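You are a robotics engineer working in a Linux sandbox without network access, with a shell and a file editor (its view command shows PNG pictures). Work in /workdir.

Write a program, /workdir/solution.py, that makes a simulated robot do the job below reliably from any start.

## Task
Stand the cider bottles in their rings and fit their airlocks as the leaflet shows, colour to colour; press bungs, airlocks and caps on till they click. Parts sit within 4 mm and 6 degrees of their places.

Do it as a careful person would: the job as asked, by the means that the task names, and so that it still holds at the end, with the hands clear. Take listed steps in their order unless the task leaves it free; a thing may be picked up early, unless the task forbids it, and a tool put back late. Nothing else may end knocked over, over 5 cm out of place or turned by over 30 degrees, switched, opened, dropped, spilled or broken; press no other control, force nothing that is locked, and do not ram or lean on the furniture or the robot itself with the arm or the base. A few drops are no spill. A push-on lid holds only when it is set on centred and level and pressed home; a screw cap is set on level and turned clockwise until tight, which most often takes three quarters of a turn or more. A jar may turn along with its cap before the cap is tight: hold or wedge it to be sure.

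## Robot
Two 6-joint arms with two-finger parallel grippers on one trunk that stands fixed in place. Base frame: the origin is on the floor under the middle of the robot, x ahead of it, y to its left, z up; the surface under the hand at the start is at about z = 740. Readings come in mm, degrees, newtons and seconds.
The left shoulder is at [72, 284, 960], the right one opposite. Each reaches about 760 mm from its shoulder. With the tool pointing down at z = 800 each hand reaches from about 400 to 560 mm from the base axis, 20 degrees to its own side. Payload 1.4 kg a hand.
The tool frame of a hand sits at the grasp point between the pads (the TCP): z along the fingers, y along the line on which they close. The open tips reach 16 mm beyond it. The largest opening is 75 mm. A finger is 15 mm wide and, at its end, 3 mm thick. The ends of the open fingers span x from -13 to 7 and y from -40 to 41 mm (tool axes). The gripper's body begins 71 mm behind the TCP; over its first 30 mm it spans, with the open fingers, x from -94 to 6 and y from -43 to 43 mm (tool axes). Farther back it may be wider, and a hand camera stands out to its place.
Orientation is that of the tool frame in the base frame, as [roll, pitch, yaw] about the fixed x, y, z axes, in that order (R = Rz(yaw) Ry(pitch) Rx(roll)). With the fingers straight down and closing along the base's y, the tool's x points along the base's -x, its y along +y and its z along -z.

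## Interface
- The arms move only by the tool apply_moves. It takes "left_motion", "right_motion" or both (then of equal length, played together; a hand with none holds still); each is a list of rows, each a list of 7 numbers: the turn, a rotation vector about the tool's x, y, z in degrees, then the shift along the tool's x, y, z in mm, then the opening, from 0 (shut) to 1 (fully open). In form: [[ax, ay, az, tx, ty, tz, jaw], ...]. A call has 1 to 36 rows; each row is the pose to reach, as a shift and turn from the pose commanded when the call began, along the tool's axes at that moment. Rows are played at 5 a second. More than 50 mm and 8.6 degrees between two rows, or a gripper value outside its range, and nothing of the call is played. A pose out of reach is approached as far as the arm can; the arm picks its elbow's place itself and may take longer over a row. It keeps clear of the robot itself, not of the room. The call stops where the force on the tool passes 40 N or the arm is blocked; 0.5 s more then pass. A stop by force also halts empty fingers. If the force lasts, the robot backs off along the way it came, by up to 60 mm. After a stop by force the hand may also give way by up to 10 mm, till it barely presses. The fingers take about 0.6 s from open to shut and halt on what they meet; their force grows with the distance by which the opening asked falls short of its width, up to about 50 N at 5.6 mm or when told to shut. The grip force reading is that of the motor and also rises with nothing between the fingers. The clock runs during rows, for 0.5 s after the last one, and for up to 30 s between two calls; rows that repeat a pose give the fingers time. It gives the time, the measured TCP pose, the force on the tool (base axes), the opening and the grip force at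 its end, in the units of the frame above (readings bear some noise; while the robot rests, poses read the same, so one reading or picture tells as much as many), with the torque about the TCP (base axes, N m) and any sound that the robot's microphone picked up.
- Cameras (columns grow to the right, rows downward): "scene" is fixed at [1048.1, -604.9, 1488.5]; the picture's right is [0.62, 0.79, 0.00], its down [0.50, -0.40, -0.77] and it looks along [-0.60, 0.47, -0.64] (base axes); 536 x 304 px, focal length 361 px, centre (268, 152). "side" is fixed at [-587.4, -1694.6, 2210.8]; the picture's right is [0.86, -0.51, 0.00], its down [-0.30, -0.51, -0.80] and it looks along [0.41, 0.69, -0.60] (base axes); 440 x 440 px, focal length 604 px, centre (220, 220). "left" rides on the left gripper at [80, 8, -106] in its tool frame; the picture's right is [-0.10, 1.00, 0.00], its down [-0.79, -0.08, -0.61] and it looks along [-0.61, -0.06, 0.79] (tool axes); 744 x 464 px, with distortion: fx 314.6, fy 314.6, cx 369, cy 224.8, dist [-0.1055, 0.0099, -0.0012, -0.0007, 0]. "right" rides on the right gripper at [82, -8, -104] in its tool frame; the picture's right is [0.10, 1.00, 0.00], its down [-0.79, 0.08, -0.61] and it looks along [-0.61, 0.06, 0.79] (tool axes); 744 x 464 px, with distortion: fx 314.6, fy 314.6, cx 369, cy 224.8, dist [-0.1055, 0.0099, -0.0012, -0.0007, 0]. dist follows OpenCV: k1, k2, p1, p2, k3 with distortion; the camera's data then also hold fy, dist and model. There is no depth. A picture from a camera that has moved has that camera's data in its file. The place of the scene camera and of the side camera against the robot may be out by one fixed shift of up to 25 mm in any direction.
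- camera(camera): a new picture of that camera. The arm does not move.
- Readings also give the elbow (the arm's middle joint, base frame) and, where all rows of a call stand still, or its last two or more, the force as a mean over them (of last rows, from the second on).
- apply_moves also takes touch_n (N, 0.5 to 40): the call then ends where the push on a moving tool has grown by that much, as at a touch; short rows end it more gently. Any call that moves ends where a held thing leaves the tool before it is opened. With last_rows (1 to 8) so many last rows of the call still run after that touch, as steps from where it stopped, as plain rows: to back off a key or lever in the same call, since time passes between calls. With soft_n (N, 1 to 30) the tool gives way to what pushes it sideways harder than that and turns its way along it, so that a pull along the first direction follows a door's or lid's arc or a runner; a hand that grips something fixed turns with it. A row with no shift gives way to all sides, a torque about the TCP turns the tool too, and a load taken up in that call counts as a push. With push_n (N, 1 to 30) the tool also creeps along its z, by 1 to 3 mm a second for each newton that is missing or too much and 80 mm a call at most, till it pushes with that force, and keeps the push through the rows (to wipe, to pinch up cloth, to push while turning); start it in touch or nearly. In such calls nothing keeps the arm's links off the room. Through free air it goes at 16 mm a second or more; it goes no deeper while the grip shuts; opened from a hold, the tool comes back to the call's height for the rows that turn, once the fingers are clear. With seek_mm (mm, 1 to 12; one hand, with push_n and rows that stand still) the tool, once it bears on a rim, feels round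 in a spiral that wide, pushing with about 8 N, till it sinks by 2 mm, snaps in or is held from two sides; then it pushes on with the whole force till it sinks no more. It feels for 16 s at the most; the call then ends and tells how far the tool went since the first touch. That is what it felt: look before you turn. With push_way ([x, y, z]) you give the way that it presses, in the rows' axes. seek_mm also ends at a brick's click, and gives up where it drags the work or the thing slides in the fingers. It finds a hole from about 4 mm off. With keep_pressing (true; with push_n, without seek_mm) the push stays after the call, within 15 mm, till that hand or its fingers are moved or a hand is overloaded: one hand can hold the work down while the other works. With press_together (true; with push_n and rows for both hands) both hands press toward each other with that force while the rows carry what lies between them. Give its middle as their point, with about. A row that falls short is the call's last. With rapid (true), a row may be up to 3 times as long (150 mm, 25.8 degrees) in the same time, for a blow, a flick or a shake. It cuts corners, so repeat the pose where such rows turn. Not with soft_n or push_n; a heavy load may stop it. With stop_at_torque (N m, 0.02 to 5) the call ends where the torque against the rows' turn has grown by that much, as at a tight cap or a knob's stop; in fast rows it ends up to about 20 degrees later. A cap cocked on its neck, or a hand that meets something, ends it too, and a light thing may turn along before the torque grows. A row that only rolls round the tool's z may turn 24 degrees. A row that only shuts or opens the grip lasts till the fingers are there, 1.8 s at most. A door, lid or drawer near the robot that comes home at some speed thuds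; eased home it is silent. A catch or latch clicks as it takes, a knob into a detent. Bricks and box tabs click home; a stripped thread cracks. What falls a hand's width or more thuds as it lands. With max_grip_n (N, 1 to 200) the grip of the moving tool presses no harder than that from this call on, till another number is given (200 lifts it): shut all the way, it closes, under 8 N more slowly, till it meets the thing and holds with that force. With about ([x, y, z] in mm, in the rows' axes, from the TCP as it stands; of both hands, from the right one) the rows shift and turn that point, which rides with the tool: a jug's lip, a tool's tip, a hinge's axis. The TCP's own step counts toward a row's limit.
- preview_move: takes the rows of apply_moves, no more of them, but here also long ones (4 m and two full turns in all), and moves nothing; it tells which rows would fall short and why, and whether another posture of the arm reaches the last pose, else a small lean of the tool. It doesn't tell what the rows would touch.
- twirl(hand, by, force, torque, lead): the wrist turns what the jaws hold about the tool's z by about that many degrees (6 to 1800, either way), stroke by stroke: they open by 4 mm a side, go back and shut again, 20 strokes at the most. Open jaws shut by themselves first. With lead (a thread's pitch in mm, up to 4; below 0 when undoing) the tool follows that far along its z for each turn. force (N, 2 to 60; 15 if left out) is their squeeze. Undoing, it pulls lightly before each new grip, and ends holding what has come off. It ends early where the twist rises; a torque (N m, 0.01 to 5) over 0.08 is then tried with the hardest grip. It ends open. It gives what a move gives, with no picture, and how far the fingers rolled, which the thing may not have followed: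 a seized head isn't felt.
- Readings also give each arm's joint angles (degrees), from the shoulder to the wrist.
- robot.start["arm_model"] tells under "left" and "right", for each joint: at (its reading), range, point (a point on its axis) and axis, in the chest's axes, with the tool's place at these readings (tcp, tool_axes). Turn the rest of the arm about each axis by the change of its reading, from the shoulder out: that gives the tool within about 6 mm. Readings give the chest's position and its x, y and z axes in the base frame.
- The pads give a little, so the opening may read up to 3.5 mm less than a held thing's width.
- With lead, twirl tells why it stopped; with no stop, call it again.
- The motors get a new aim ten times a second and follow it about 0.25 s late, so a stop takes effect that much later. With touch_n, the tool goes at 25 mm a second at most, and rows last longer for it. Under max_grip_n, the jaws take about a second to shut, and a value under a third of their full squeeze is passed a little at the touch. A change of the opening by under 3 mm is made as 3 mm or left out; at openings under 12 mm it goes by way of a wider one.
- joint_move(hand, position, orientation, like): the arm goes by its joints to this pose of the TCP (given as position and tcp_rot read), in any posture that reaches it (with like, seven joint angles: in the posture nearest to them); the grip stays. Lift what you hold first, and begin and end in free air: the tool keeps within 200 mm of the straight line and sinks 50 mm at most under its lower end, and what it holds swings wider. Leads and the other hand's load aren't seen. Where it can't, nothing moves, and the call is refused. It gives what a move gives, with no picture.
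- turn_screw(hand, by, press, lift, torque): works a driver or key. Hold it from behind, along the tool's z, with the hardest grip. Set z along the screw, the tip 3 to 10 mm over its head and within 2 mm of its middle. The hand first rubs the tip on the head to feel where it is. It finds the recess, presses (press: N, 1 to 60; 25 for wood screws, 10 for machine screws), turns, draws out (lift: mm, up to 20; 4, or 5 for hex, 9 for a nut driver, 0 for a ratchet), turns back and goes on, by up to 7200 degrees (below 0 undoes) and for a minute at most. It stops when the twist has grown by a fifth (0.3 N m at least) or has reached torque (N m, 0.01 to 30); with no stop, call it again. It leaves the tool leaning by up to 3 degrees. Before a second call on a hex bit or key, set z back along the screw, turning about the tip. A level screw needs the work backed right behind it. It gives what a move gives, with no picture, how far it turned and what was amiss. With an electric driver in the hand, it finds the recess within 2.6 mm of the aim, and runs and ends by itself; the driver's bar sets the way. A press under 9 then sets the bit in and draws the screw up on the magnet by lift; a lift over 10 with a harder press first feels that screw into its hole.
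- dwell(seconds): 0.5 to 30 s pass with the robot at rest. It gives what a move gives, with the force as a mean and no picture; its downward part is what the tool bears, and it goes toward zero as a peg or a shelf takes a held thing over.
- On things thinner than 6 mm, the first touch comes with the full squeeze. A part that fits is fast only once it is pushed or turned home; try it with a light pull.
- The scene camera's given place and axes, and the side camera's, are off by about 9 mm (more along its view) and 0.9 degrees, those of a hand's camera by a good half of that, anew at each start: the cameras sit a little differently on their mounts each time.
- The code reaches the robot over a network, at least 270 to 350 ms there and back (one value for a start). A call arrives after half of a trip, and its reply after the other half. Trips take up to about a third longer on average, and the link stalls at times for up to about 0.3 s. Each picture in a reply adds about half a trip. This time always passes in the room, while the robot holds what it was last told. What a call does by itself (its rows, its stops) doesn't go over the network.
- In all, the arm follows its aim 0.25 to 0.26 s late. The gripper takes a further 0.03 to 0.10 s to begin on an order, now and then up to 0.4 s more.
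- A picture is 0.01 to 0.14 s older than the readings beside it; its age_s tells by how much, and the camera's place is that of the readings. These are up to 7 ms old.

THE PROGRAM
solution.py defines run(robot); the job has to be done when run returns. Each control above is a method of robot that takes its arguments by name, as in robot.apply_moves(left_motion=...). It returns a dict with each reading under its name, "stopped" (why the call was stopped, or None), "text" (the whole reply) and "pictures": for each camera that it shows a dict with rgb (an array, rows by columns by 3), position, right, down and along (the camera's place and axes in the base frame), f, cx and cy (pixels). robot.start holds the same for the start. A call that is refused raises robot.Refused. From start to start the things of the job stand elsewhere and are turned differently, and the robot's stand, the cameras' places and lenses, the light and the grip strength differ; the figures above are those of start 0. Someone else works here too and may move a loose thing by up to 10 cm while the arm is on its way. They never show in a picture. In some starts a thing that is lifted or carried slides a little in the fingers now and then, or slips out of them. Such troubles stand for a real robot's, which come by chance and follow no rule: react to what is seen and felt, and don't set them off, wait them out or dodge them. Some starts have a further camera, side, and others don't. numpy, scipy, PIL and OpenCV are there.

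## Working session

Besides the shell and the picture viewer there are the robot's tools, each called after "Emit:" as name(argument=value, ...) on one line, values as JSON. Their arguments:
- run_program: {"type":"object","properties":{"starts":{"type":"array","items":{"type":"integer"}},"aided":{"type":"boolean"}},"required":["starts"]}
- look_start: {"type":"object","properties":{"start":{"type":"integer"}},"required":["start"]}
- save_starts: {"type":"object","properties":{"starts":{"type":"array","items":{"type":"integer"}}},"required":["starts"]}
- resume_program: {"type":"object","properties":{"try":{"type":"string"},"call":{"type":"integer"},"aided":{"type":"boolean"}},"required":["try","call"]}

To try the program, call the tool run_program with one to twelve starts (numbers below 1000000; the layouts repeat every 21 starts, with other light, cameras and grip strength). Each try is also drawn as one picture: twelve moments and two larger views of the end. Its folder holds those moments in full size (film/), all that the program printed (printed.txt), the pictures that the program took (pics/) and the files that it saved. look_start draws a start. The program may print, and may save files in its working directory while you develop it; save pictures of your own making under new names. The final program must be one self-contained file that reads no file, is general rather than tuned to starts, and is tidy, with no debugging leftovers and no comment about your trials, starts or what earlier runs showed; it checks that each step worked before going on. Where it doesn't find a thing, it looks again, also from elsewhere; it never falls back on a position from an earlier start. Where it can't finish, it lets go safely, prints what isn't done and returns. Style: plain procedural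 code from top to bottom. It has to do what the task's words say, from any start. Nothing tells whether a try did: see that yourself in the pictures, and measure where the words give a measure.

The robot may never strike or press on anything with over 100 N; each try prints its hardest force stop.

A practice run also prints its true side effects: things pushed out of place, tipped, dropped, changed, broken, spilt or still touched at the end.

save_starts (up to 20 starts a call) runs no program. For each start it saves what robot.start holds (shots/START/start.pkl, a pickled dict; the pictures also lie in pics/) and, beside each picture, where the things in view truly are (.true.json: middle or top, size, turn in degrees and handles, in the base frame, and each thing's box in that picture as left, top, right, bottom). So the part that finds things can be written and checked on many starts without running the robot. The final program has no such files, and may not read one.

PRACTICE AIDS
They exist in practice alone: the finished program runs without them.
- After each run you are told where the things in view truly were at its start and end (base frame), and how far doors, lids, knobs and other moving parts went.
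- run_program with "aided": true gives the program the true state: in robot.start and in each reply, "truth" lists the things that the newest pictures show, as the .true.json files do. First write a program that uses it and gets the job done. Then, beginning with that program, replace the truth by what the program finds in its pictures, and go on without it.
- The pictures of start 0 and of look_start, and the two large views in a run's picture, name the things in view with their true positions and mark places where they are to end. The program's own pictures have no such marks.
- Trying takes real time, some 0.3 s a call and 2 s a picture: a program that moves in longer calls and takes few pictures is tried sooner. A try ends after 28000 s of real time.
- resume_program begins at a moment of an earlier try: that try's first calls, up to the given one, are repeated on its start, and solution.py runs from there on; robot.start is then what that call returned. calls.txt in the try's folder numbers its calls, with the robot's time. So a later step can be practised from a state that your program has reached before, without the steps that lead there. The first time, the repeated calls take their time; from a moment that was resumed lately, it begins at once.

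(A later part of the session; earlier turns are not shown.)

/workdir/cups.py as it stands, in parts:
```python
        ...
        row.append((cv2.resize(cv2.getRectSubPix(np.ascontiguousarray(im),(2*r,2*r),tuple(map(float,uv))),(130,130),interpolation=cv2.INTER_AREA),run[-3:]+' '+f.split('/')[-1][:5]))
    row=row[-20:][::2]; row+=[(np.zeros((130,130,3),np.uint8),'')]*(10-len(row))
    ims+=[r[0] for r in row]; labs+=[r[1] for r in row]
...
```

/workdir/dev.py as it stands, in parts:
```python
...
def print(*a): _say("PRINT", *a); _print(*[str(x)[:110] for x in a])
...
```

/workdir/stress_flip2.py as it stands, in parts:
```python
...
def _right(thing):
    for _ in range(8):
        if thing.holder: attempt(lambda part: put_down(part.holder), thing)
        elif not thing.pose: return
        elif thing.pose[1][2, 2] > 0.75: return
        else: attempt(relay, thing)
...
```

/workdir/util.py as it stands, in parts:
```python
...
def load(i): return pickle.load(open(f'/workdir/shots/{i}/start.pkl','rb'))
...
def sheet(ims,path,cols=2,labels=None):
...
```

View /workdir/view/a.png

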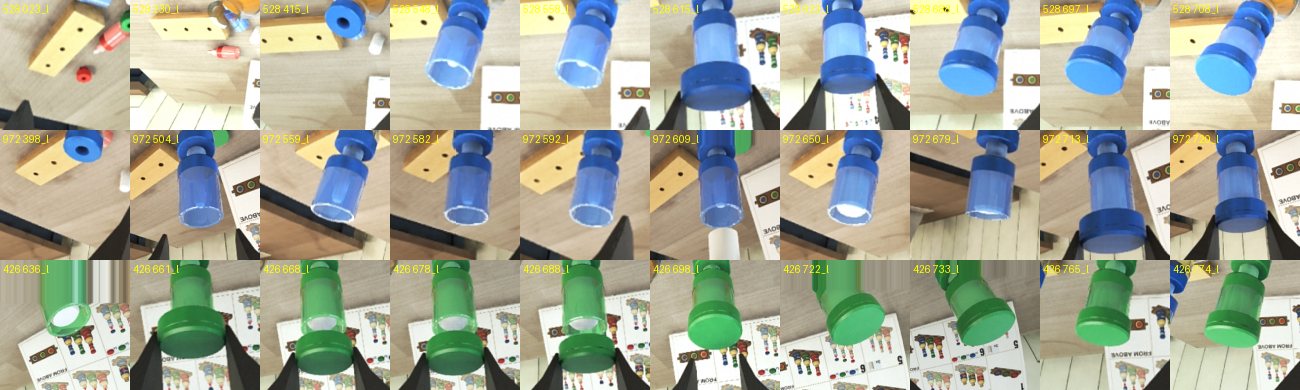

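```bash
cd /workdir && cat src/5_move.py
```

```text
# ---------------------------------------------------------------- moving

def ask(control, **arguments):
    """Call one of the robot's controls and count the clicks heard."""
    reply = control(**arguments)
    world.clicks += "snap" in str(reply.get("heard"))
    return reply


def tool_pose(arm):
    return true_pose(arm, read_joints(arm))


def readings_for(arm, pose):
    q = inverse(arm, *compose(invert(foot_error(arm)), pose))
    return q - joint_error(arm, q)


def bearing(arm, q, point):
    """How far the soft joints must be commanded beyond q to push down with 1 N at this point."""
    return -COMPLIANCE * np.degrees(jacobian(arm, q, point)[2]) / 1000


def command_for(arm, pose):
    q = readings_for(arm, pose)
    return q + arm.trim - arm.burden * bearing(arm, q, pose[0])


def within_limits(q):
    """Joint angles that come near q, the shoulder and wrist making up for an elbow that can't straighten."""
    excess = max(LIMITS[0, 2] + 3 - q[2], 0)
    return np.clip(q + excess * np.array([0, -0.49, 1, -0.51, 0, 0]), LIMITS[0] + 0.3, LIMITS[1] - 0.3)


def take_up_rest(arm):
    """Count the next rows from where the arm has come to rest."""
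    arm.trim = np.zeros(6)
    arm.command = command_for(arm, tool_pose(arm))


def halted(arm, reason):
    if arm.load and "left the tool" in reason:
        lose_load(arm)
        reason = "it slipped from the fingers"
    take_up_rest(arm)
    raise Setback(reason)


def play(arm, commands, **options):
    """Send joint commands as rows; a call that is stopped or falls short is a setback."""
    rows, last = [], arm.command
    for q in map(within_limits, commands):
        p, R = compose(invert(forward(arm, last)), forward(arm, q))
        count = int(max(norm(p) / 44, norm(angles(R)) / 7.6, np.abs(q - last).max() / 10)) + 1
        rows += [last + (q - last) * (k + 1) / count for k in range(count)]
        last = q
    for k in range(0, len(rows), 36):
        origin = invert(forward(arm, arm.command))
        steps = [compose(origin, forward(arm, q)) for q in rows[k:k + 36]]
        motion = [[*angles(R).tolist(), *p.tolist(), arm.jaw] for p, R in steps]
        reply = ask(world.robot.apply_moves, **{arm.name + "_motion": motion}, **options)
        take_readings(reply)
        arm.command, arm.parked = rows[k:k + 36][-1], False
        if reply["stopped"] or "out of reach" in reply["text"]:
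            halted(arm, reply["stopped"] or "out of reach")


def eased(count):
    return (1 - np.cos(np.pi * np.arange(1, count + 1) / count)) / 2


def glide(arm, pose, step=10):
    """Go straight to a true pose, so many mm a row; a stretched arm gets longer to come to rest."""
    start = tool_pose(arm)
    twist = np.r_[pose[0] - start[0], angles(pose[1] @ start[1].T)]
    count = int(max(norm(twist[:3]) / step, norm(twist[3:]) / 4)) + 2
    commands = [command_for(arm, moved(start, twist * share)) for share in eased(count)]
    play(arm, commands + commands[-1:] * (2 if commands[-1][2] < 36 else 0))


def settle(arm, pose, tolerance, tries=3):
    """Work off what the soft joints fall short of a true pose; its height counts half."""
    for _ in range(tries):
        if norm((tool_pose(arm)[0] - pose[0]) * [1, 1, 0.5]) < tolerance:
            break
        arm.trim = arm.trim + 0.7 * (within_limits(readings_for(arm, pose)) - read_joints(arm))
        arm.trim /= max(np.abs(arm.trim).max() / 4, 1)
        play(arm, [command_for(arm, pose)])


def room_at(arm, pose, width, *ignored):
    return clearance(arm, pose[0][None], pose[1][None], width, scene(*ignored))[0]


def way_to(arm, pose):
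    load = arm.load and balls_of(arm.load.kind, arm.load.pose)
    return find_path(arm, place_of(arm, tool_pose(arm)), place_of(arm, pose), arm.width, scene(), load, arm.burden > 0)


def travel(arm, pose):
    """Go to a true pose round all that is in the way, the other arm having made room."""
    for other in world.arms:
        if other is not arm and not other.parked and not other.load:
            park(other)
    path = way_to(arm, pose)
    if path is None and not arm.load and not arm.parked:
        park(arm)
        path = way_to(arm, pose)
    if path is None:
        raise Setback("no free way")
    follow(arm, path)


def follow(arm, path):
    arm.trim = np.zeros(6)
    for a, b in zip(path, path[1:]):
        p, R = poses_at(arm, np.linspace(a, b, 10))
        rows = max(norm(np.diff(p, axis=0)).sum() / 24, sum(norm(angles(A.T @ B)) for A, B in zip(R, R[1:])) / 4.5)
        places = a + eased(int(rows * (1.4 if arm.burden else 1)) + 3)[:, None] * (b - a)
        play(arm, [command_for(arm, pose) for pose in zip(*poses_at(arm, places))])
        drift, goal = tool_pose(arm)[0] - p[-1], arm.command
        if norm(drift) > 20:
            halted(arm, "the arm is off its course")
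        if norm(drift) > 5 and not arm.burden:  # the pose from which the robot counts its rows has shifted
            arm.command = inverse(arm, *moved(forward(arm, goal), np.r_[drift, 0 * X]))
            play(arm, [goal])


def park(arm):
    """Take an arm up and out of the way."""
    start, goal = place_of(arm, tool_pose(arm)), parking(arm)
    path = find_path(arm, start, goal, arm.width, scene(), margins=(40, 22, 10, 0, -15))
    follow(arm, [start, start + [0, -20, 60, 0, 0, 0], goal] if path is None else path)
    arm.parked = True


def set_jaws(arm, width, **options):
    arm.jaw = float(np.clip(width / 75, 0, 1))
    play(arm, [arm.command] * 3, **options)


# ---------------------------------------------------------------- looking

# Places from which a hand surveys the table: heading, distance, height, swing and tilt.
SURVEY = [(45, 260, 1040, 0, 11), (0, 260, 1040, 0, 11), (-45, 280, 1040, 0, 12), (-40, 420, 1060, 0, 27),
          (-10, 420, 1060, 0, 27), (22, 400, 1060, 0, 25), (0, 380, 1040, -50, 30), (-20, 380, 1040, 50, 30)]
MORE_SURVEY = [(85, 280, 1040, 0, 12), (55, 420, 1060, 0, 27), (70, 380, 1040, 50, 30), (25, 530, 1010, 0, 37),
               (0, 530, 1010, 0, 37), (-25, 530, 1010, 0, 37), (-20, 220, 1040, 0, 10)]


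def snapshot(arm):
    return make_view(arm, ask(world.robot.camera, camera=arm.name)["pictures"][arm.name])


def stations(places, arms):
    return [(arm, poses_at(arm, own_side(arm, *place))) for arm in arms for place in places]


def views_from(posts):
    """Pictures from those of these arms and tool poses that can be reached."""
    views = []
    for arm, pose in posts:
        if room_at(arm, pose, 75) > 15 and way_to(arm, pose) is not None:
            arm.jaw = 1.0
            travel(arm, pose)
            views.append(snapshot(arm))
    return views


def survey():
    """Map the table with both hand cameras."""
    views = []
    for arm in sorted(world.arms, key=lambda arm: arm.side * arm.reading[0][1]):
        views.append(snapshot(arm))
        park(arm)
    views += views_from(stations(SURVEY, world.arms))
    map_table(views)
    for arm in world.arms[::-1]:
        if not all(thing.pose for thing in world.things):
            more = views_from(stations(MORE_SURVEY, [arm]))
            for view in more:
                study(view)
            views = more + views
            locate_missing(views, SURE)
    locate_missing(views, LIKELY)
    if not all(the("ring", colour).pose for colour in COLOURS):
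        raise Setback("the three rings are not found")
    world.table = table_grid()


def search(thing):
    """Look for a thing: first from close to where it was last seen, then from all round."""
    thing.lost, posts, views = False, stations(SURVEY + MORE_SURVEY, world.arms), []
    if thing.last_seen is not None:
        spot = np.r_[thing.last_seen[:2], TABLE + LENGTH[thing.kind]]
        posts.sort(key=lambda post: norm(post[1][0] + 250 * post[1][1][:, 2] - spot))
        outward = heading(spot - nearest_arm(spot).base)
        posts[:0] = [post for swing in (0, 70, -70) for post in vantages(spot, outward + swing, (130, 200))[:1]]
    for post in posts:
        for view in views_from([post]):
            study(view)
            views.insert(0, view)
            if len(views) in (2, 3, 5, 8, 12, 18) and locate(thing, views, least=SURE):
                return
    for thing.propped, least in ((False, SURE), (True, SURE), (False, LIKELY), (True, PLAIN)):
        if locate(thing, views, least=least):
            return
    thing.propped, thing.failures = False, thing.failures + 2
    raise Setback("not found")


def forget(thing):
    if thing.pose:
        thing.last_seen = tool_pose(thing.holder)[0] if thing.holder else middle_of(thing)
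    thing.pose = thing.holder = thing.seat = None
    thing.lost, thing.laid_ready = True, False


def look(arm, *wanted):
    """Take a picture and follow all things in it, also those that have moved; try harder for the wanted ones."""
    view = snapshot(arm)
    study(view)
    for thing in world.things:
        loose = not (thing.holder or thing.seat or thing.kind == "ring")
        if thing.pose and thing.holder in (None, arm) and not thing.seen:
            memory = remember()
            if thing in wanted:
                loosen(thing, [6, 1.5, 6, 5, 15, 5] if thing.holder else
                       [6, 6, 0, 0, 0, 0] if is_standing(thing.pose) else [6, 6, 2, 4, 4, 15])
                thing.seen = track(view, thing)
            if not thing.seen:
                restore(memory)
                if loose and outline(view, thing, thing.pose).share > 0.6:
                    thing.seen = locate(thing, [view], middle_of(thing), LIKELY if thing in wanted else PLAIN)
                if not thing.seen:
                    restore(memory)
                place_camera(view)
                mark_hidden(view)
        if loose and thing in wanted and thing.seen and thing.seen.score < 0.75:
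            thing.seen = find_better(view, thing) or thing.seen
    if arm.load and not (arm.load.seen and arm.load.seen.score > 0.72):
        arm.load.seen = find_slid(view, arm.load) or arm.load.seen
    return view


def look_at(point, azimuth, *wanted):
    """Look at a point from close by, about along this azimuth."""
    for arm, pose in vantages(point, azimuth, (70, 130))[:12]:
        if way_to(arm, pose) is not None:
            arm.jaw = 1.0
            travel(arm, pose)
            return look(arm, *wanted)
    raise Setback("no place to look from")


def inspect(thing):
    """Tell a thing's ends apart: look along a float, or across a fallen bottle, till a picture leaves no doubt."""
    thing.ends_known, axis = True, turn(Z * 90 * (thing.kind == "bottle")) @ thing.pose[1][:, 2]
    middle = on_axis(thing, 55 if thing.kind == "bottle" else LENGTH["float"] / 2)
    outward = middle - nearest_arm(middle).base
    azimuth = heading(outward if is_standing(thing.pose) else axis * np.sign(axis @ outward))
    for swing in (0, 25, -25, 180):
        view = look_at(middle, azimuth + swing, thing)
        thing.ends_known, reverse = True, swung(thing.pose, middle, 180 * thing.pose[1][:, 1])
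        if not thing.seen and not refit(view, thing, [reverse], [4, 4, 0.8, 1, 1, 5 * (not is_standing(reverse))], 0.6):
            return forget(thing)
        if ends_agree(view, thing, thing.pose) > 0:
            return
```

```bash
cd /workdir && cat src/6_job.py
```

```text
# ---------------------------------------------------------------- taking and putting down

def pick(thing, grasp):
    """Take a thing up, checking by eye that it is still there and by touch that it is held."""
    arm = grasp.arm
    planned = goal = compose(ground_frame(thing.pose), grasp.tool)
    arm.jaw = grasp.width / 75
    travel(arm, (goal[0] + STANDOFF * way_back(goal[1], thing.kind), goal[1]))
    for back in (22, 0):
        loosen(thing, [1, 1, 0, 0, 0, 0])
        view = look(arm, thing)
        if not thing.seen and (back or outline(view, thing, thing.pose).share > 0.5):
            forget(thing)
            raise Setback("it is not where it was")
        goal = compose(ground_frame(thing.pose), grasp.tool)
        if norm(goal[0] - planned[0]) > 10 or norm(angles(goal[1].T @ planned[1])) > 10:
            raise Setback("it has moved")
        if freedom(joints_for(arm, *goal)) < 1:
            raise Setback("it is barely in reach")
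        way = [(goal[0] + short * way_back(goal[1], thing.kind), goal[1]) for short in (back, 0, 11)]
        if min(room_at(arm, pose, grasp.width, thing) for pose in way) < -2:
            raise Setback("something is in the way")
        glide(arm, way[0])
    settle(arm, goal, 0.9, 4)
    miss = compose(invert(tool_pose(arm)), goal)[0]
    if norm(miss) > 5:
        raise Setback("the fingers did not get round it")
    set_jaws(arm, 0, max_grip_n=HOLD[thing.kind][2])
    if not (-8 if thing.kind == "bung" else -4) < arm.width - grasp.girth < 5:
        set_jaws(arm, grasp.width)
        raise Setback("the fingers missed it")
    assume(thing, (grasp.held[0] + miss * [1, 0, 1], grasp.held[1]), [1, 0.7, 1, 1.5, 3, 1.5], arm)
    thing.squash = np.clip(1 - (arm.width + 1.5) / grasp.girth, 0, 0.15) * (thing.kind == "bung")
    arm.load, arm.burden = thing, BOTTLE_WEIGHT * (thing.kind == "bottle")
    thing.seat, thing.nudge, thing.propped = None, 0.0, False
    glide(arm, (goal[0] + 35 * Z, goal[1]), 6)
    check_load(arm)


def lose_load(arm):
    """Note that the held part has gone: into its seat if it was right above it, else to somewhere below."""
    thing, seat = arm.load, seat_for(arm.load)
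    if norm((foot_of(arm) - seat.pose[0])[:2]) < 10:
        set_on(thing, seat)
    else:
        forget(thing)
    arm.load, arm.burden, arm.trim = None, 0.0, np.zeros(6)


def check_load(arm):
    if arm.width < 6:
        lose_load(arm)
        raise Setback("it slipped from the fingers")
    loosen(arm.load, [0.3, 0.1, 0.3, 0.3, 0.7, 0.3])


def carrying(arm, foot, axis, R):
    """The tool pose, turned about as R, at which the held thing has this foot and axis."""
    return holding(arm.load.pose, foot, aligning(R @ arm.load.pose[1][:, 2], axis) @ R)


def let_go(arm, sigma):
    """Open the fingers where the held thing is and draw back, from a bottle's belly till they no longer flank it."""
    thing, (p, R) = arm.load, tool_pose(arm)
    assume(thing, compose((p, R), thing.pose), sigma)
    if arm.burden:
        arm.burden, arm.trim = 0.0, np.zeros(6)
        glide(arm, (p, R))
    arm.load, shut = None, arm.width
    set_jaws(arm, shut + 20)
    if arm.width < shut + 6:  # the fingertips are caught inside a rim
        set_jaws(arm, shut)
        glide(arm, (p + 8 * Z, R), 4)
        set_jaws(arm, shut + 20)
    glide(arm, (p + (70 * way_back(R) if shut > 50 else 30 * way_back(R, thing.kind)), R))


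def foot_of(arm):
    return compose(tool_pose(arm), arm.load.pose)[0]


def put_down(arm, keep_clear=None):
    """Put the held thing on the table where it is easy to take again."""
    thing = arm.load
    look(arm, thing)
    (foot, attitude), rest, R = resting_place(arm, thing, next_base(thing), future(thing.kind, thing), keep_clear)
    travel(arm, carrying(arm, foot + 25 * Z, attitude[:, 2], R))
    check_load(arm)
    look(arm, thing)
    above = carrying(arm, foot + 6 * Z, attitude[:, 2], R)
    glide(arm, above)
    settle(arm, above, 1.5)
    glide(arm, carrying(arm, foot - 0.8 * Z, attitude[:, 2], R), 3)
    let_go(arm, [1] * 6)
    thing.laid_ready, spread = thing.kind != "bottle", 3 + between(attitude[:, 2], rest[1][:, 2]) / 6
    assume(thing, rest, [spread, spread, 0.4, 0.3, 0.3, 0] if is_standing(rest) else [spread, spread, 1, 2, 2, 5])


def tow(thing, arm, pose, pull):
    """Drag a part closer with the shut fingertips resting on it."""
    (p, R), planned = pose, thing.pose[0]
    arm.jaw = 0.6
    travel(arm, (p + 45 * way_back(R), R))
    loosen(thing, [1, 1, 0, 0, 0, 0])
    look(arm, thing)
    if not thing.seen:
        forget(thing)
        raise Setback("it is not where it was")
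    if norm(thing.pose[0] - planned) > 10:
        raise Setback("it has moved")
    p, arm.jaw = p + thing.pose[0] - planned, 0.0
    glide(arm, (p + 12 * Z, R))
    settle(arm, (p + 12 * Z, R), 2)
    way = [p + 4 * Z, p, p, p] + [p + pull * share for share in eased(14)] + [p + pull] * 2
    forces = np.r_[0, 0.3, 0.7, np.ones(len(way) - 3)] * TOWING_PUSH
    commands = [command_for(arm, (point, R)) for point in way]
    play(arm, [q + force * bearing(arm, q, point) for q, force, point in zip(commands, forces, way)])
    play(arm, [command_for(arm, (p + pull + Z * up, R)) for up in (0, 10, 25, 40)])
    set_jaws(arm, 45)
    assume(thing, moved(thing.pose, np.r_[pull, 0 * X]), [5, 5, 0.4, 0.3, 0.3, 0 if is_standing(thing.pose) else 10])
    look(arm, thing)
    if not thing.seen:
        forget(thing)
    elif norm(thing.pose[0] - planned) < 15:
        raise Setback("it did not come along")


def relay(thing, keep_clear=None, depth=0):
    """Bring a thing to a handier place, first taking away what is in the way."""
    for planner in (any_grasp, towing):
        way = planner(thing, scene(thing))
        if way and planner is towing:
            return tow(thing, *way)
        if way:
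            pick(thing, way)
            return put_down(way.arm, keep_clear)
        others = sorted((other for other in loose_things() if other is not thing and other.pose),
                        key=lambda other: norm(middle_of(other) - middle_of(thing)))[:7]
        if depth < 2 and planner(thing, scene(thing, *others)):
            for other in others[::-1]:
                rest = [kept for kept in others if kept is not other]
                if planner(thing, scene(thing, *rest)):
                    others = rest
            return relay(min(others, key=lambda other: any_grasp(other, scene(other)) is None), thing, depth + 1)
    thing.nudge = min(thing.nudge + 1.5, 7.5)
    if thing.failures % 2:
        forget(thing)
    raise Setback("no hand can get at it")


# ---------------------------------------------------------------- fitting

# Where to try a seat's mouth, one after another: so far beyond and to the left of where it is seen.
DODGES = ((0, 0), (1.5, 0), (-1.5, 0), (3, 0), (-3, 0), (-0.8, 1.3), (-0.8, -1.3), (0.8, 1.3), (0.8, -1.3), (0, 0),
          (-3, 1.5), (-3, -1.5), (3, 1.5), (3, -1.5))
LEAD = {"bottle": 0, "bung": 0.7, "airlock": -0.7, "float": 1.6, "cap": -0.3}  # how much farther off a held part looks
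PROUD = {"bottle": 9, "bung": 6, "airlock": 8, "float": 5, "cap": 4.5}         # how high it may stay once it is in


def loose_things():
    return [thing for thing in world.things if thing.kind in STEPS and not thing.seat]


def seat_for(thing):
    """The ring or bottle on which a part belongs."""
    if thing.kind == "float":
        return next(the("bottle", colour) for colour in COLOURS if "float" not in the("bottle", colour).stack)
    return the("ring" if thing.kind == "bottle" else "bottle", thing.colour)


def next_base(thing):
    return the("ring", seat_for(thing).colour).pose[0]


def future(kind, thing):
    """The solids that a part of this kind may have to keep clear of when its turn comes."""
    solids = scene(*[other for other in world.things if other.kind in STEPS])
    for colour in COLOURS:
        stack = STEPS[:STEPS.index(kind) + (colour != seat_for(thing).colour)]
        solids += solids_of(the("bottle", colour), STACK_SPARE, the("ring", colour).pose, stack) if stack else []
    return solids


def set_on(thing, seat):
    thing.seat, lean = seat, LEAN[thing.kind]
    assume(thing, (on_axis(seat, SEAT[thing.kind]), np.eye(3)), [1.5, 1.5, 1, lean, lean, 0])


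def check_seated(view, thing):
    """Make sure that a picture shows a part straight on its seat."""
    if not thing.seen and not find_askew(view, thing):
        forget(thing)
        raise Setback("it is not on its seat")
    if norm(thing.pose[0] - on_axis(thing.seat, SEAT[thing.kind])) > 6 or between(thing.pose[1][:, 2], Z) > 12:
        thing.seat = None
        raise Setback("it sits askew")


def seek(thing):
    """Look for a part: on its seat, if it was last seen there, and then on the table."""
    seat, kind, last_seen = seat_for(thing), thing.kind, thing.last_seen
    due = kind == "bottle" or seat.fitted and STEPS[len(seat.stack)] == kind != "float"
    if due and last_seen is not None and norm((last_seen - seat.pose[0])[:2]) < 60:
        thing.lost, spot = False, on_axis(seat, SEAT[kind] + LENGTH[kind] / 2)
        for swing in (0, 50):
            view = look_at(spot, heading(spot - nearest_arm(spot).base) + swing, seat)
            set_on(thing, seat)
            mark_hidden(view)
            if find_askew(view, thing):
                return
            thing.pose = thing.seat = None
    search(thing)


def take_aim(arm, seat, R):
    """Hover over a seat till the picture shows the held part straight above it."""
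    height = MOUTH[arm.load.kind] + HOVER
    for _ in range(3):
        over = carrying(arm, on_axis(seat, height), Z, R)
        if room_at(arm, over, arm.width) < 0:
            raise Setback("it lies badly in the fingers")
        glide(arm, over)
        check_load(arm)
        stood = seat.pose[0]
        look(arm, arm.load, seat)
        if norm(seat.pose[0] - stood) > 8:
            raise Setback("its seat has moved")
        if norm(carrying(arm, on_axis(seat, height), Z, R)[0] - over[0]) < 3:
            break
    if not arm.load.seen:
        raise Setback("the held part is not seen")


def dip(arm, mouth, R):
    """Lower the held part straight into a mouth, a little way."""
    close = carrying(arm, mouth + 4 * Z, Z, R)
    glide(arm, close, 5)
    settle(arm, close, 1.0 if arm.load.kind == "float" else 0.6, 5)
    play(arm, [command_for(arm, carrying(arm, mouth - Z * depth, Z, R)) for depth in (0.5, 5)])


def hook_on(arm, mouth, R):
    """Hook the near edge of the held cap over a rim, draw it up against the cup and swing it down."""
    ahead = level(heading(R[:, 1]) - 90)
    steps = ((-4, 9, 1), (-4, 1.5, 1), (-1, 1.2, 1), (2, 1, 1), (2, 0, 0.7), (2, -1.5, 0.4), (1.5, -3, 0.1), (1, -5, 0))
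    poses = [carrying(arm, mouth + forth * ahead + up * Z, Z - ahead * share * np.tan(np.radians(HOOK)), R)
             for forth, up, share in steps]
    glide(arm, poses[0], 5)
    glide(arm, poses[1], 4)
    settle(arm, poses[1], 0.8)
    play(arm, [command_for(arm, pose) for pose in poses[2:]])


def sink(arm, seat, R, dodge):
    """Lower a part that has entered its seat all the way; tells whether it went down, and straight."""
    thing, height = arm.load, RELEASE[arm.load.kind]
    if thing.kind == "float":  # the fingertips have to stay out of the cup
        height = max(height, MOUTH["float"] + 8 - ((FINGER_EDGE - thing.pose[0]) @ thing.pose[1][:, 2]).min())
    goal = on_axis(seat, height)
    glide(arm, carrying(arm, goal - Z + dodge, Z, R), 3)
    if thing.kind != "float":
        loosen(thing, [1.5, 0.3, 1.5, 1, 4, 1])
        look(arm, thing, seat)
    foot, attitude = compose(tool_pose(arm), thing.pose)
    if (foot - goal)[2] < PROUD[thing.kind] and between(attitude[:, 2], Z) < 8:
        return True
    glide(arm, moved(tool_pose(arm), np.r_[12 * Z, 0 * X]), 4)
    return False


def insert(arm, seat):
    """Set the held part on its seat, aiming by eye and feeling round where it lands on the rim."""
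    thing = arm.load
    kind = thing.kind
    look(arm, thing)
    way = fitting(arm, kind, thing.pose, seat.pose[0], scene(), 2)
    if way is None:
        raise Setback("it lies badly in the fingers")
    R = way[1]
    ahead, left = level(heading(R[:, 1]) - np.array([90, 0]))
    travel(arm, carrying(arm, on_axis(seat, MOUTH[kind] + HOVER) - 30 * ahead, Z, R))
    check_load(arm)
    loosen(seat, [0.7, 0.7, 0, 0, 0, 0])
    view = look(arm, thing, seat)
    missed = not seat.seen and kind != "bottle" and outline(view, seat, seat.pose).share > 0.5
    for count, (forth, across) in enumerate(DODGES):
        take_aim(arm, seat, R)
        if count == 0 and missed and not seat.seen:
            raise Setback("its bottle is not seen")
        if room_at(arm, carrying(arm, on_axis(seat, RELEASE[kind]), Z, R), GIRTH[kind] + 20) < -3:
            raise Setback("it lies badly in the fingers")
        dodge = (forth * ahead + across * left) * (1.5 if kind in ("bottle", "float") else 1) + LEAD[kind] * ahead
        mouth = on_axis(seat, MOUTH[kind]) + dodge
        (hook_on if kind == "cap" and count % 4 != 3 else dip)(arm, mouth, R)
        if (mouth - foot_of(arm))[2] > (3.3 if kind == "float" else 2) and sink(arm, seat, R, dodge / 2):
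            let_go(arm, [1] * 6)
            return set_on(thing, seat)
        loosen(thing, [0.2, 0, 0.2, 0, 2, 0])
    thing.ends_known = kind != "float"
    raise Setback("it does not go in")


def push_until_click(arm, lever):
    """Push down ever harder at this point of the tool, holding it steady sideways, then ease off."""
    clicks, start, (p, R) = world.clicks, arm.command, arm.reading
    point = p + R @ lever
    J = jacobian(arm, read_joints(arm), point)
    push, steer = bearing(arm, read_joints(arm), point), np.zeros(6)
    for force in np.arange(3, 43, 3):
        play(arm, [start + push * (force - 1.5) + steer, start + push * force + steer])
        if world.clicks > clicks:
            break
        now = arm.reading
        drift = np.r_[(point - now[0] - now[1] @ lever) * [1, 1, 0], angles(R @ now[1].T) / 2]
        steer += 0.7 * np.linalg.lstsq(J, drift, rcond=None)[0]
    play(arm, [start + (arm.command - start) * share for share in np.linspace(0.9, 0, 8)])
    return world.clicks > clicks


def press(thing, handy):
    """Press a part that sits on its stack till it clicks."""
    kind, bottle = thing.kind, thing.seat
    arm, (p, R), width = pressing(kind, bottle.pose[0], scene(thing, bottle), handy)
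    offset = p - bottle.pose[0] - Z * SEAT[kind]
    arm.jaw = width / 75
    travel(arm, (p + Z * PRESS_GAP[kind], R))
    check_seated(look(arm, thing, bottle), thing)
    lean = aligning(Z, thing.pose[1][:, 2])
    goal = compose((thing.pose[0], lean), (offset + Z * 4 * (kind != "airlock"), R))
    glide(arm, goal, 6)
    settle(arm, goal, 1.0)
    if kind == "airlock":
        set_jaws(arm, 0, max_grip_n=35)
    glide(arm, (on_axis(bottle, SEAT[kind]) + offset, R), 2)
    clicked = push_until_click(arm, R.T @ (Z * PRESS[kind][0] - offset))
    if kind == "airlock":
        set_jaws(arm, width)
    glide(arm, (p + Z * PRESS_GAP[kind], R))
    loosen(bottle, [0.7, 0.7, 0, 0, 0, 0])
    if not clicked:
        raise Setback("no click")


def confirm(thing, arm):
    """Make sure that a part which has been set on its seat is home, and count it to its stack."""
    if thing.kind in PRESS:
        press(thing, arm)
    elif thing.kind == "bottle":
        check_seated(look(arm, thing), thing)
    else:
        cup = on_axis(thing.seat, MOUTH["float"])
        views = (look_at(cup, heading(cup - arm.base) + swing, thing.seat) for swing in (0, 50))
        if not any(thing.seat.seen and shows_float(view, thing.seat) for view in views):
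            forget(thing)
            raise Setback("it is not in its cup")
    if thing.kind != "bottle":
        thing.seat.stack.append(thing.kind)
        thing.pose = None
    thing.fitted = True


# ---------------------------------------------------------------- the job

def endangered():
    """A loose part that would be hard to get at once the bottles and their fittings stand in its way."""
    for thing in loose_things():
        if thing.pose and thing.failures < 4 and norm(thing.pose[0] - thing.safe_at) > 5:
            later = any_grasp(thing, future(thing.kind, thing))
            now = later and later.cost > 6 and any_grasp(thing, scene(thing))
            if not later or (now and now.cost < later.cost - 3):
                return thing
            thing.safe_at = thing.pose[0]


def advance(thing):
    """Take the next step with this part."""
    if thing.seat:
        return confirm(thing, min(world.arms, key=lambda arm: arm.parked))
    if not thing.pose:
        return seek(thing)
    seat, solids = seat_for(thing), scene(thing)
    grasp = first_reachable(thing, direct_grasps(thing, thing.pose, seat.pose[0], solids, solids), solids)
    if not grasp:
        thing.failures += thing.laid_ready
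        return relay(thing)
    fallen = is_fallen_bottle(thing, thing.pose)
    pick(thing, grasp)
    return put_down(grasp.arm) if fallen else insert(grasp.arm, seat)


def recover():
    """After a setback, note what has left the fingers and lift the working hand clear."""
    for arm in world.arms:
        if not arm.parked:
            if arm.load and arm.width < 6:
                lose_load(arm)
            if not arm.load and arm.jaw == 0:
                set_jaws(arm, arm.width + 20)
            p, R = tool_pose(arm)
            if arm.load or room_at(arm, (p, R), arm.width) < 15:
                glide(arm, (p + 30 * way_back(R), R))
            arm.trim = np.zeros(6)
            if norm(forward(arm, arm.command)[0] - forward(arm, command_for(arm, tool_pose(arm)))[0]) > 6:
                take_up_rest(arm)


def attempt(step, thing):
    """Do a step with a thing; a setback counts against that thing."""
    try:
        step(thing)
    except (Setback, world.robot.Refused) as setback:
        print(f"{thing.colour} {thing.kind}: {setback}")
        thing.failures += 1
        try:
            recover()
        except (Setback, world.robot.Refused) as setback:
            print(f"drawing back: {setback}")


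def next_part(kind):
    """The part of this kind to go on with: one that is under way or laid ready, else the one farthest off."""
    parts = [thing for thing in world.things if thing.kind == kind and not thing.fitted]
    return min(parts, default=None, key=lambda thing: (
        not thing.seat, thing.failures // 2, thing.pose is None, not thing.laid_ready,
        -min(norm((thing.pose[0] - arm.base)[:2]) for arm in world.arms) if thing.pose else 0))


def do_step(kind):
    """Fit all three parts of one kind; tells whether that worked."""
    for _ in range(80):
        thing = next_part(kind)
        if thing is None or thing.failures > 10:
            return thing is None
        held = [arm.load for arm in world.arms if arm.load]
        lost = [part for part in loose_things() if part.lost and not part.pose]
        unsure = [part for part in loose_things() if part.pose and not part.ends_known]
        if held:
            attempt(lambda part: put_down(part.holder), held[0])
        elif thing.seat:
            attempt(advance, thing)
        elif lost:
            attempt(seek, lost[0])
        elif unsure:
            attempt(inspect, unsure[0])
        elif risky := endangered():
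            attempt(relay, risky)
        else:
            attempt(advance, thing)
    return False


def run(robot):
    new_world(robot)
    try:
        survey()
        all(do_step(kind) for kind in STEPS)
        for arm in world.arms:
            if arm.load:
                attempt(lambda part: put_down(part.holder), arm.load)
            park(arm)
    except (Setback, robot.Refused) as setback:
        print(f"Stopped: {setback}")
    undone = [f"{thing.colour} {thing.kind}" for thing in world.things if thing.kind in STEPS and not thing.fitted]
    print("Not fitted: " + ", ".join(undone) if undone else "All three bottles are fitted.")
```

```bash
cd /workdir && export OMP_NUM_THREADS=1 && sed 's/row\[-20:\]\[::2\]/[r for r in row if 556<int(r[1][4:7])<640][:10]/' cups.py > cups2.py && python cups2.py 057_start574528:451,250 && cp view/a.png view/b.png; cat fp.py | head -40; cat runs/057_start528312/printed.txt; cat util.py | head -40
```

```text
"""survey views of a run without log: from its pics and the saved start"""
from off import *
import os, json
from PIL import Image
def pics_of(run):
    d=f'/workdir/runs/{run}/pics'; out=[]
    for f in sorted(glob.glob(d+'/*_left.png')+glob.glob(d+'/*_right.png'),key=lambda f:int(os.path.basename(f).split('_')[0])):
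        n,h=os.path.basename(f)[:-4].split('_')
        if int(n): out.append((int(n),h,f))
    return out
def view_of(e):
    n,h,f=e; arm=world.arms[h=='right']
    v=make_view(arm,dict(json.load(open(f[:-4]+'.json')),rgb=np.array(Image.open(f).convert('RGB')))); v.n=n; return v
def begin(run):
    s=run.split('start')[1]; new_world(Record(start=util.load(s),Refused=ValueError)); return pics_of(run)
def report(s,kinds=('float',)):
    T=true_things(util.truth(s))
    for t in world.things:
        if t.kind in kinds or not t.pose:
            c=[(norm(p-t.pose[0]),p) for k,cc,p,R in T if k==t.kind and cc==t.colour] if t.pose else []
            print(t.kind,t.colour,t.pose and t.pose[0],min(c,key=lambda x:x[0]) if c else None)
if __name__=='__main__':
    for run in sys.argv[1:]:
        P=begin(run); V=[view_of(e) for e in P[:18]]; t=time.time(); map_table(V); print(run,time.time()-t,world.leaflet and world.leaflet[0][0]); report(run.split('start')[1])
        print([p for k,c,p,R in true_things(util.truth(run.split('start')[1])) if k=='float'])
        pickle.dump(({k:v for k,v in vars(world).items() if k!='robot'},V),open(f'/tmp/m_{run}.pkl','wb'))
green bung: it does not go in
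red airlock: it is not where it was
red airlock: it is not where it was
drawing back: stopped in row 3 (right hand): the force on the tool passed its limit at 40 N (the readings are from after the stop); the commanded pose is now the measured one
white float: it lies badly in the fingers
blue cap: it has moved
All three bottles are fitted.
import pickle, json, glob, numpy as np
def load(i): return pickle.load(open(f'/workdir/shots/{i}/start.pkl','rb'))
def truth(i):
    out={}
    for f in glob.glob(f'/workdir/shots/{i}/pics/*.true.json'):
        for t in json.load(open(f))['things']:
            out[(t['name'],tuple(t['centre']))]=t
    return sorted(out.values(),key=lambda t:t['name'])
from PIL import Image, ImageDraw
def sheet(ims,path,cols=2,labels=None):
    ims=[Image.fromarray(np.ascontiguousarray(i)) if isinstance(i,np.ndarray) else i for i in ims]
    w=max(i.width for i in ims);h=max(i.height for i in ims)
    W=Image.new('RGB',(w*cols,h*((len(ims)+cols-1)//cols)))
    for k,i in enumerate(ims):
        i=i.copy()
        if labels: ImageDraw.Draw(i).text((3,3),str(labels[k]),fill='yellow')
        W.paste(i,(w*(k%cols),h*(k//cols)))
    W.save(path)
def log(run): return pickle.load(open(f'/workdir/runs/{run}/log.pkl','rb'))
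import os
def survey(i):
    n=105+i
    return log([d for d in (f'017_start{n}',f'018_start{n}',f'019_start{n}') if os.path.isdir('/workdir/runs/'+d)][0])
def scatter(series,xlim,ylim,size=(300,300),step=(1,.5)):
    import cv2
    im=np.full((size[1],size[0],3),255,np.uint8); f=lambda x,y:(int((x-xlim[0])/(xlim[1]-xlim[0])*size[0]),int((ylim[1]-y)/(ylim[1]-ylim[0])*size[1]))
    for x in np.arange(np.ceil(xlim[0]/step[0]),xlim[1]/step[0])*step[0]: cv2.line(im,f(x,ylim[0]),f(x,ylim[1]),(120,)*3 if abs(x)<1e-9 else (220,)*3)
    for y in np.arange(np.ceil(ylim[0]/step[1]),ylim[1]/step[1])*step[1]: cv2.line(im,f(xlim[0],y),f(xlim[1],y),(120,)*3 if abs(y)<1e-9 else (220,)*3)
    for xs,ys,col in series:
        for x,y in zip(xs,ys): cv2.circle(im,f(x,y),1,col,-1)
    cv2.rectangle(im,(0,0),(size[0]-1,size[1]-1),(0,0,0)); return im
```

View /workdir/view/b.png

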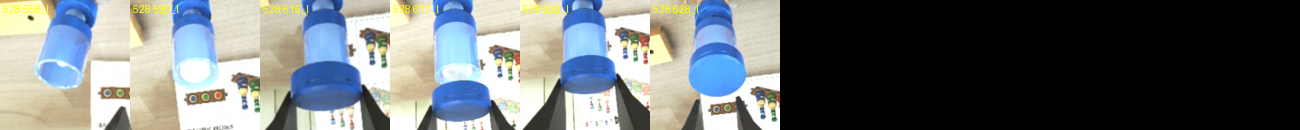

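View /workdir/runs/057_start528312/film.png

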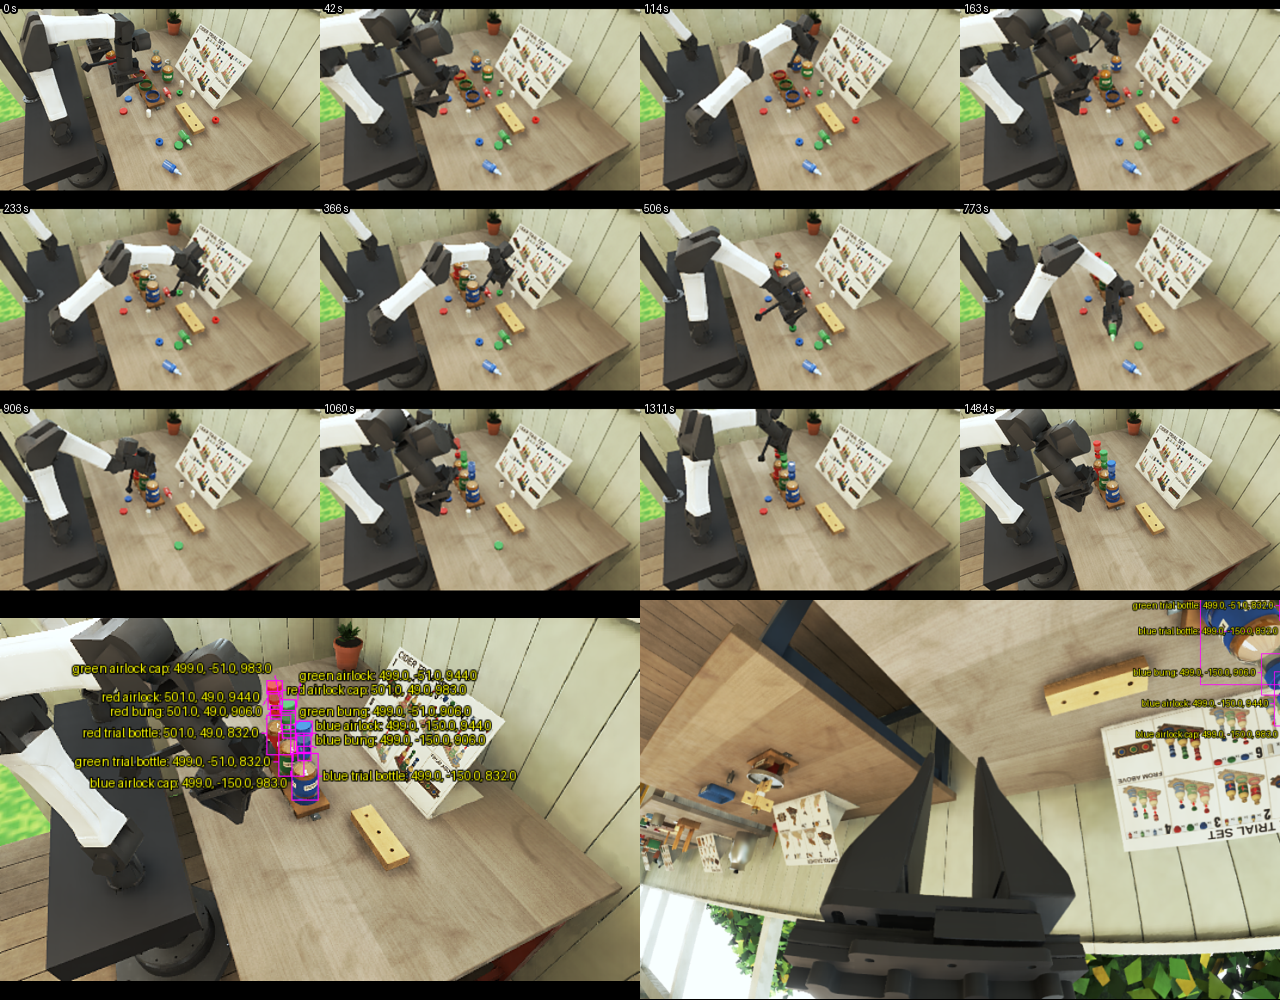

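```bash
cd /workdir && export OMP_NUM_THREADS=1 && cat > t90.py <<'E'
import sys,glob,json,numpy as np
run=sys.argv[1]; a,b=map(float,sys.argv[2:4])
calls=[l.split() for l in open(f'runs/{run}/calls.txt')]
fs=sorted(glob.glob(f'runs/{run}/pics/*.json'),key=lambda f:int(f.split('/')[-1].split('_')[0]))
print(len(fs),len(calls),sum(c[3]=='camera' for c in calls)); 
d=json.load(open(fs[10])); print(d.keys())
for f in fs:
    n=int(f.split('/')[-1].split('_')[0]); d=json.load(open(f))
    if a<=n<=b: print(f.split('/')[-1][:-5],np.round(d['position']),np.round(d['along'],2),d.get('t'))
E
python t90.py 057_start528312 400 560 | head -80
```

```text
188 800 184
dict_keys(['position', 'right', 'down', 'along', 'f', 'cx', 'cy', 'fy', 'dist', 'model', 'age_s'])
415_right [ 603. -291.  891.] [ 0.04  0.92 -0.4 ] None
418_right [ 409. -216. 1066.] [ 0.86  0.3  -0.41] None
421_right [ 508. -301. 1004.] [ 0.48  0.76 -0.43] None
425_right [ 599. -276.  900.] [ 0.03  0.89 -0.46] None
431_right [ 397. -215. 1063.] [ 0.87  0.32 -0.38] None
434_right [ 528. -311. 1005.] [ 0.33  0.84 -0.43] None
436_right [ 507. -303.  902.] [ 0.2  -0.8  -0.56] None
438_right [ 508. -313.  859.] [ 0.19 -0.81 -0.56] None
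444_right [ 509. -318.  872.] [ 0.18 -0.81 -0.56] None
447_right [ 442. -254.  864.] [-0.24 -0.77 -0.59] None
454_right [ 389. -406.  950.] [ 0.13  0.3  -0.95] None
456_right [ 388. -408.  911.] [ 0.12  0.3  -0.95] None
462_right [ 387. -413.  925.] [ 0.11  0.29 -0.95] None
465_right [ 362. -128.  940.] [0.75 0.49 0.44] None
467_right [ 389. -113.  944.] [0.76 0.5  0.41] None
473_right [ 390. -112.  920.] [0.77 0.5  0.39] None
478_right [ 401. -109. 1071.] [ 0.77  0.52 -0.36] None
498_right [ 345. -456.  899.] [ 0.47 -0.7  -0.54] None
500_right [ 347. -463.  858.] [ 0.47 -0.7  -0.53] None
508_right [ 348. -466.  872.] [ 0.47 -0.7  -0.53] None
512_right [ 416. -421.  867.] [-0.47 -0.65 -0.6 ] None
519_right [ 342. -515.  950.] [ 0.17  0.19 -0.97] None
521_right [ 339. -515.  912.] [ 0.17  0.19 -0.97] None
526_right [ 335. -519.  924.] [ 0.16  0.18 -0.97] None
528_right [ 347. -206.  952.] [0.87 0.36 0.33] None
530_right [ 376. -195.  955.] [0.87 0.37 0.33] None
536_right [ 377. -194.  927.] [0.87 0.36 0.32] None
541_right [ 394. -189. 1081.] [ 0.81  0.35 -0.46] None
560_right [ 592. -285.  884.] [ 0.02  0.91 -0.4 ] None
```

```bash
cd /workdir && export OMP_NUM_THREADS=1 && python t90.py 057_start528312 541 700 | tail -n +3 | cut -c1-70
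```

```text
541_right [ 394. -189. 1081.] [ 0.81  0.35 -0.46] None
560_right [ 592. -285.  884.] [ 0.02  0.91 -0.4 ] None
562_right [ 595. -271.  843.] [ 0.02  0.91 -0.4 ] None
570_right [ 595. -268.  856.] [ 0.03  0.91 -0.41] None
574_right [253. 137. 850.] [ 0.88  0.35 -0.32] None
584_left [350. 156. 959.] [ 0.31  0.08 -0.95] None
586_left [345. 155. 918.] [ 0.31  0.08 -0.95] None
593_left [343. 153. 930.] [ 0.3   0.07 -0.95] None
596_left [377. 134. 910.] [ 0.78 -0.49  0.38] None
598_left [404. 120. 916.] [ 0.79 -0.49  0.37] None
603_left [404. 120. 917.] [ 0.79 -0.5   0.35] None
610_left [404. 119. 917.] [ 0.8  -0.49  0.35] None
615_left [402. 119. 918.] [ 0.8  -0.49  0.33] None
619_left [402. 119. 920.] [ 0.81 -0.5   0.32] None
624_left [401. 120. 892.] [ 0.81 -0.5   0.32] None
629_left [ 403.  120. 1066.] [ 0.76 -0.48 -0.43] None
647_right [ 589. -242.  843.] [0.65 0.76 0.09] None
649_right [ 601. -222.  802.] [0.64 0.76 0.09] None
655_right [ 607. -215.  816.] [0.64 0.76 0.08] None
659_right [ 370.  -52. 1036.] [0.72 0.67 0.16] None
661_right [ 394.  -34. 1038.] [0.73 0.67 0.16] None
669_right [ 368.  -56. 1075.] [ 0.73  0.67 -0.12] None
673_right [ 558. -242.  875.] [ 0.97  0.19 -0.13] None
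675_right [ 572. -238.  835.] [ 0.97  0.19 -0.13] None
680_right [ 578. -237.  846.] [ 0.97  0.19 -0.15] None
682_right [ 566. -239.  872.] [ 0.97  0.19 -0.17] None
686_right [ 233. -451.  825.] [ 0.82 -0.55 -0.13] None
693_right [ 264. -411.  887.] [ 0.57 -0.77 -0.28] None
695_right [ 275. -423.  848.] [ 0.57 -0.78 -0.28] None
700_right [ 277. -428.  862.] [ 0.57 -0.78 -0.27] None
```

```bash
cd /workdir && export OMP_NUM_THREADS=1 && python t90.py 057_start528312 330 415 | tail -n +3 | cut -c1-70; python -c "
import util,numpy as np
from PIL import Image
ns=[415,418,421,425,431,434]
util.sheet([Image.open(f'runs/057_start528312/pics/{n}_right.png').resize((600,374)) for n in ns],'view/a.png',2,ns)"; sed -n '385,420p' runs/057_start528312/calls.txt | tr '\n' ';'
```

```text
334_right [ 400. -110.  990.] [ 0.76  0.52 -0.4 ] None
338_right [ 408. -105. 1029.] [ 0.72  0.48 -0.5 ] None
357_right [ 540. -244.  850.] [ 0.97  0.18 -0.13] None
359_right [ 561. -300.  850.] [ 0.86  0.49 -0.15] None
361_right [ 539. -245.  848.] [ 0.97  0.19 -0.14] None
363_right [ 600. -347.  848.] [ 0.63  0.76 -0.17] None
365_right [ 502. -246.  917.] [ 0.97  0.19 -0.14] None
367_right [ 577. -376.  920.] [ 0.63  0.75 -0.18] None
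371_right [494. -78. 973.] [ 0.87 -0.47 -0.15] None
374_right [ 299. -390.  912.] [ 0.82 -0.21 -0.54] None
376_right [ 305. -394.  872.] [ 0.82 -0.21 -0.54] None
381_right [ 307. -394.  882.] [ 0.82 -0.2  -0.54] None
385_right [ 372. -200. 1031.] [ 0.77  0.34 -0.54] None
387_right [ 401. -189. 1029.] [ 0.77  0.35 -0.54] None
392_right [ 401. -189. 1004.] [ 0.77  0.34 -0.54] None
396_right [ 409. -186. 1038.] [ 0.74  0.33 -0.59] None
415_right [ 603. -291.  891.] [ 0.04  0.92 -0.4 ] None
385 708.0 s camera;386 711.5 s apply_moves;387 714.0 s apply_moves;388 714.3 s camera;389 725.2 s apply_moves;390 725.5 s camera;391 728.0 s apply_moves;392 728.4 s camera;393 730.6 s apply_moves;394 731.8 s apply_moves;395 734.3 s apply_moves;396 736.7 s apply_moves;397 737.1 s camera;398 740.4 s apply_moves;399 743.0 s apply_moves;400 743.4 s camera;401 745.2 s apply_moves;402 746.9 s apply_moves;403 748.6 s apply_moves;404 750.5 s apply_moves;405 756.9 s apply_moves;406 762.0 s apply_moves;407 762.4 s camera;408 764.7 s apply_moves;409 765.1 s camera;410 767.2 s apply_moves;411 768.3 s apply_moves;412 770.8 s apply_moves;413 773.1 s apply_moves;414 773.5 s camera;415 779.0 s apply_moves;416 781.7 s apply_moves;417 782.1 s camera;418 784.4 s apply_moves;419 784.8 s camera;420 786.7 s apply_moves;
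```

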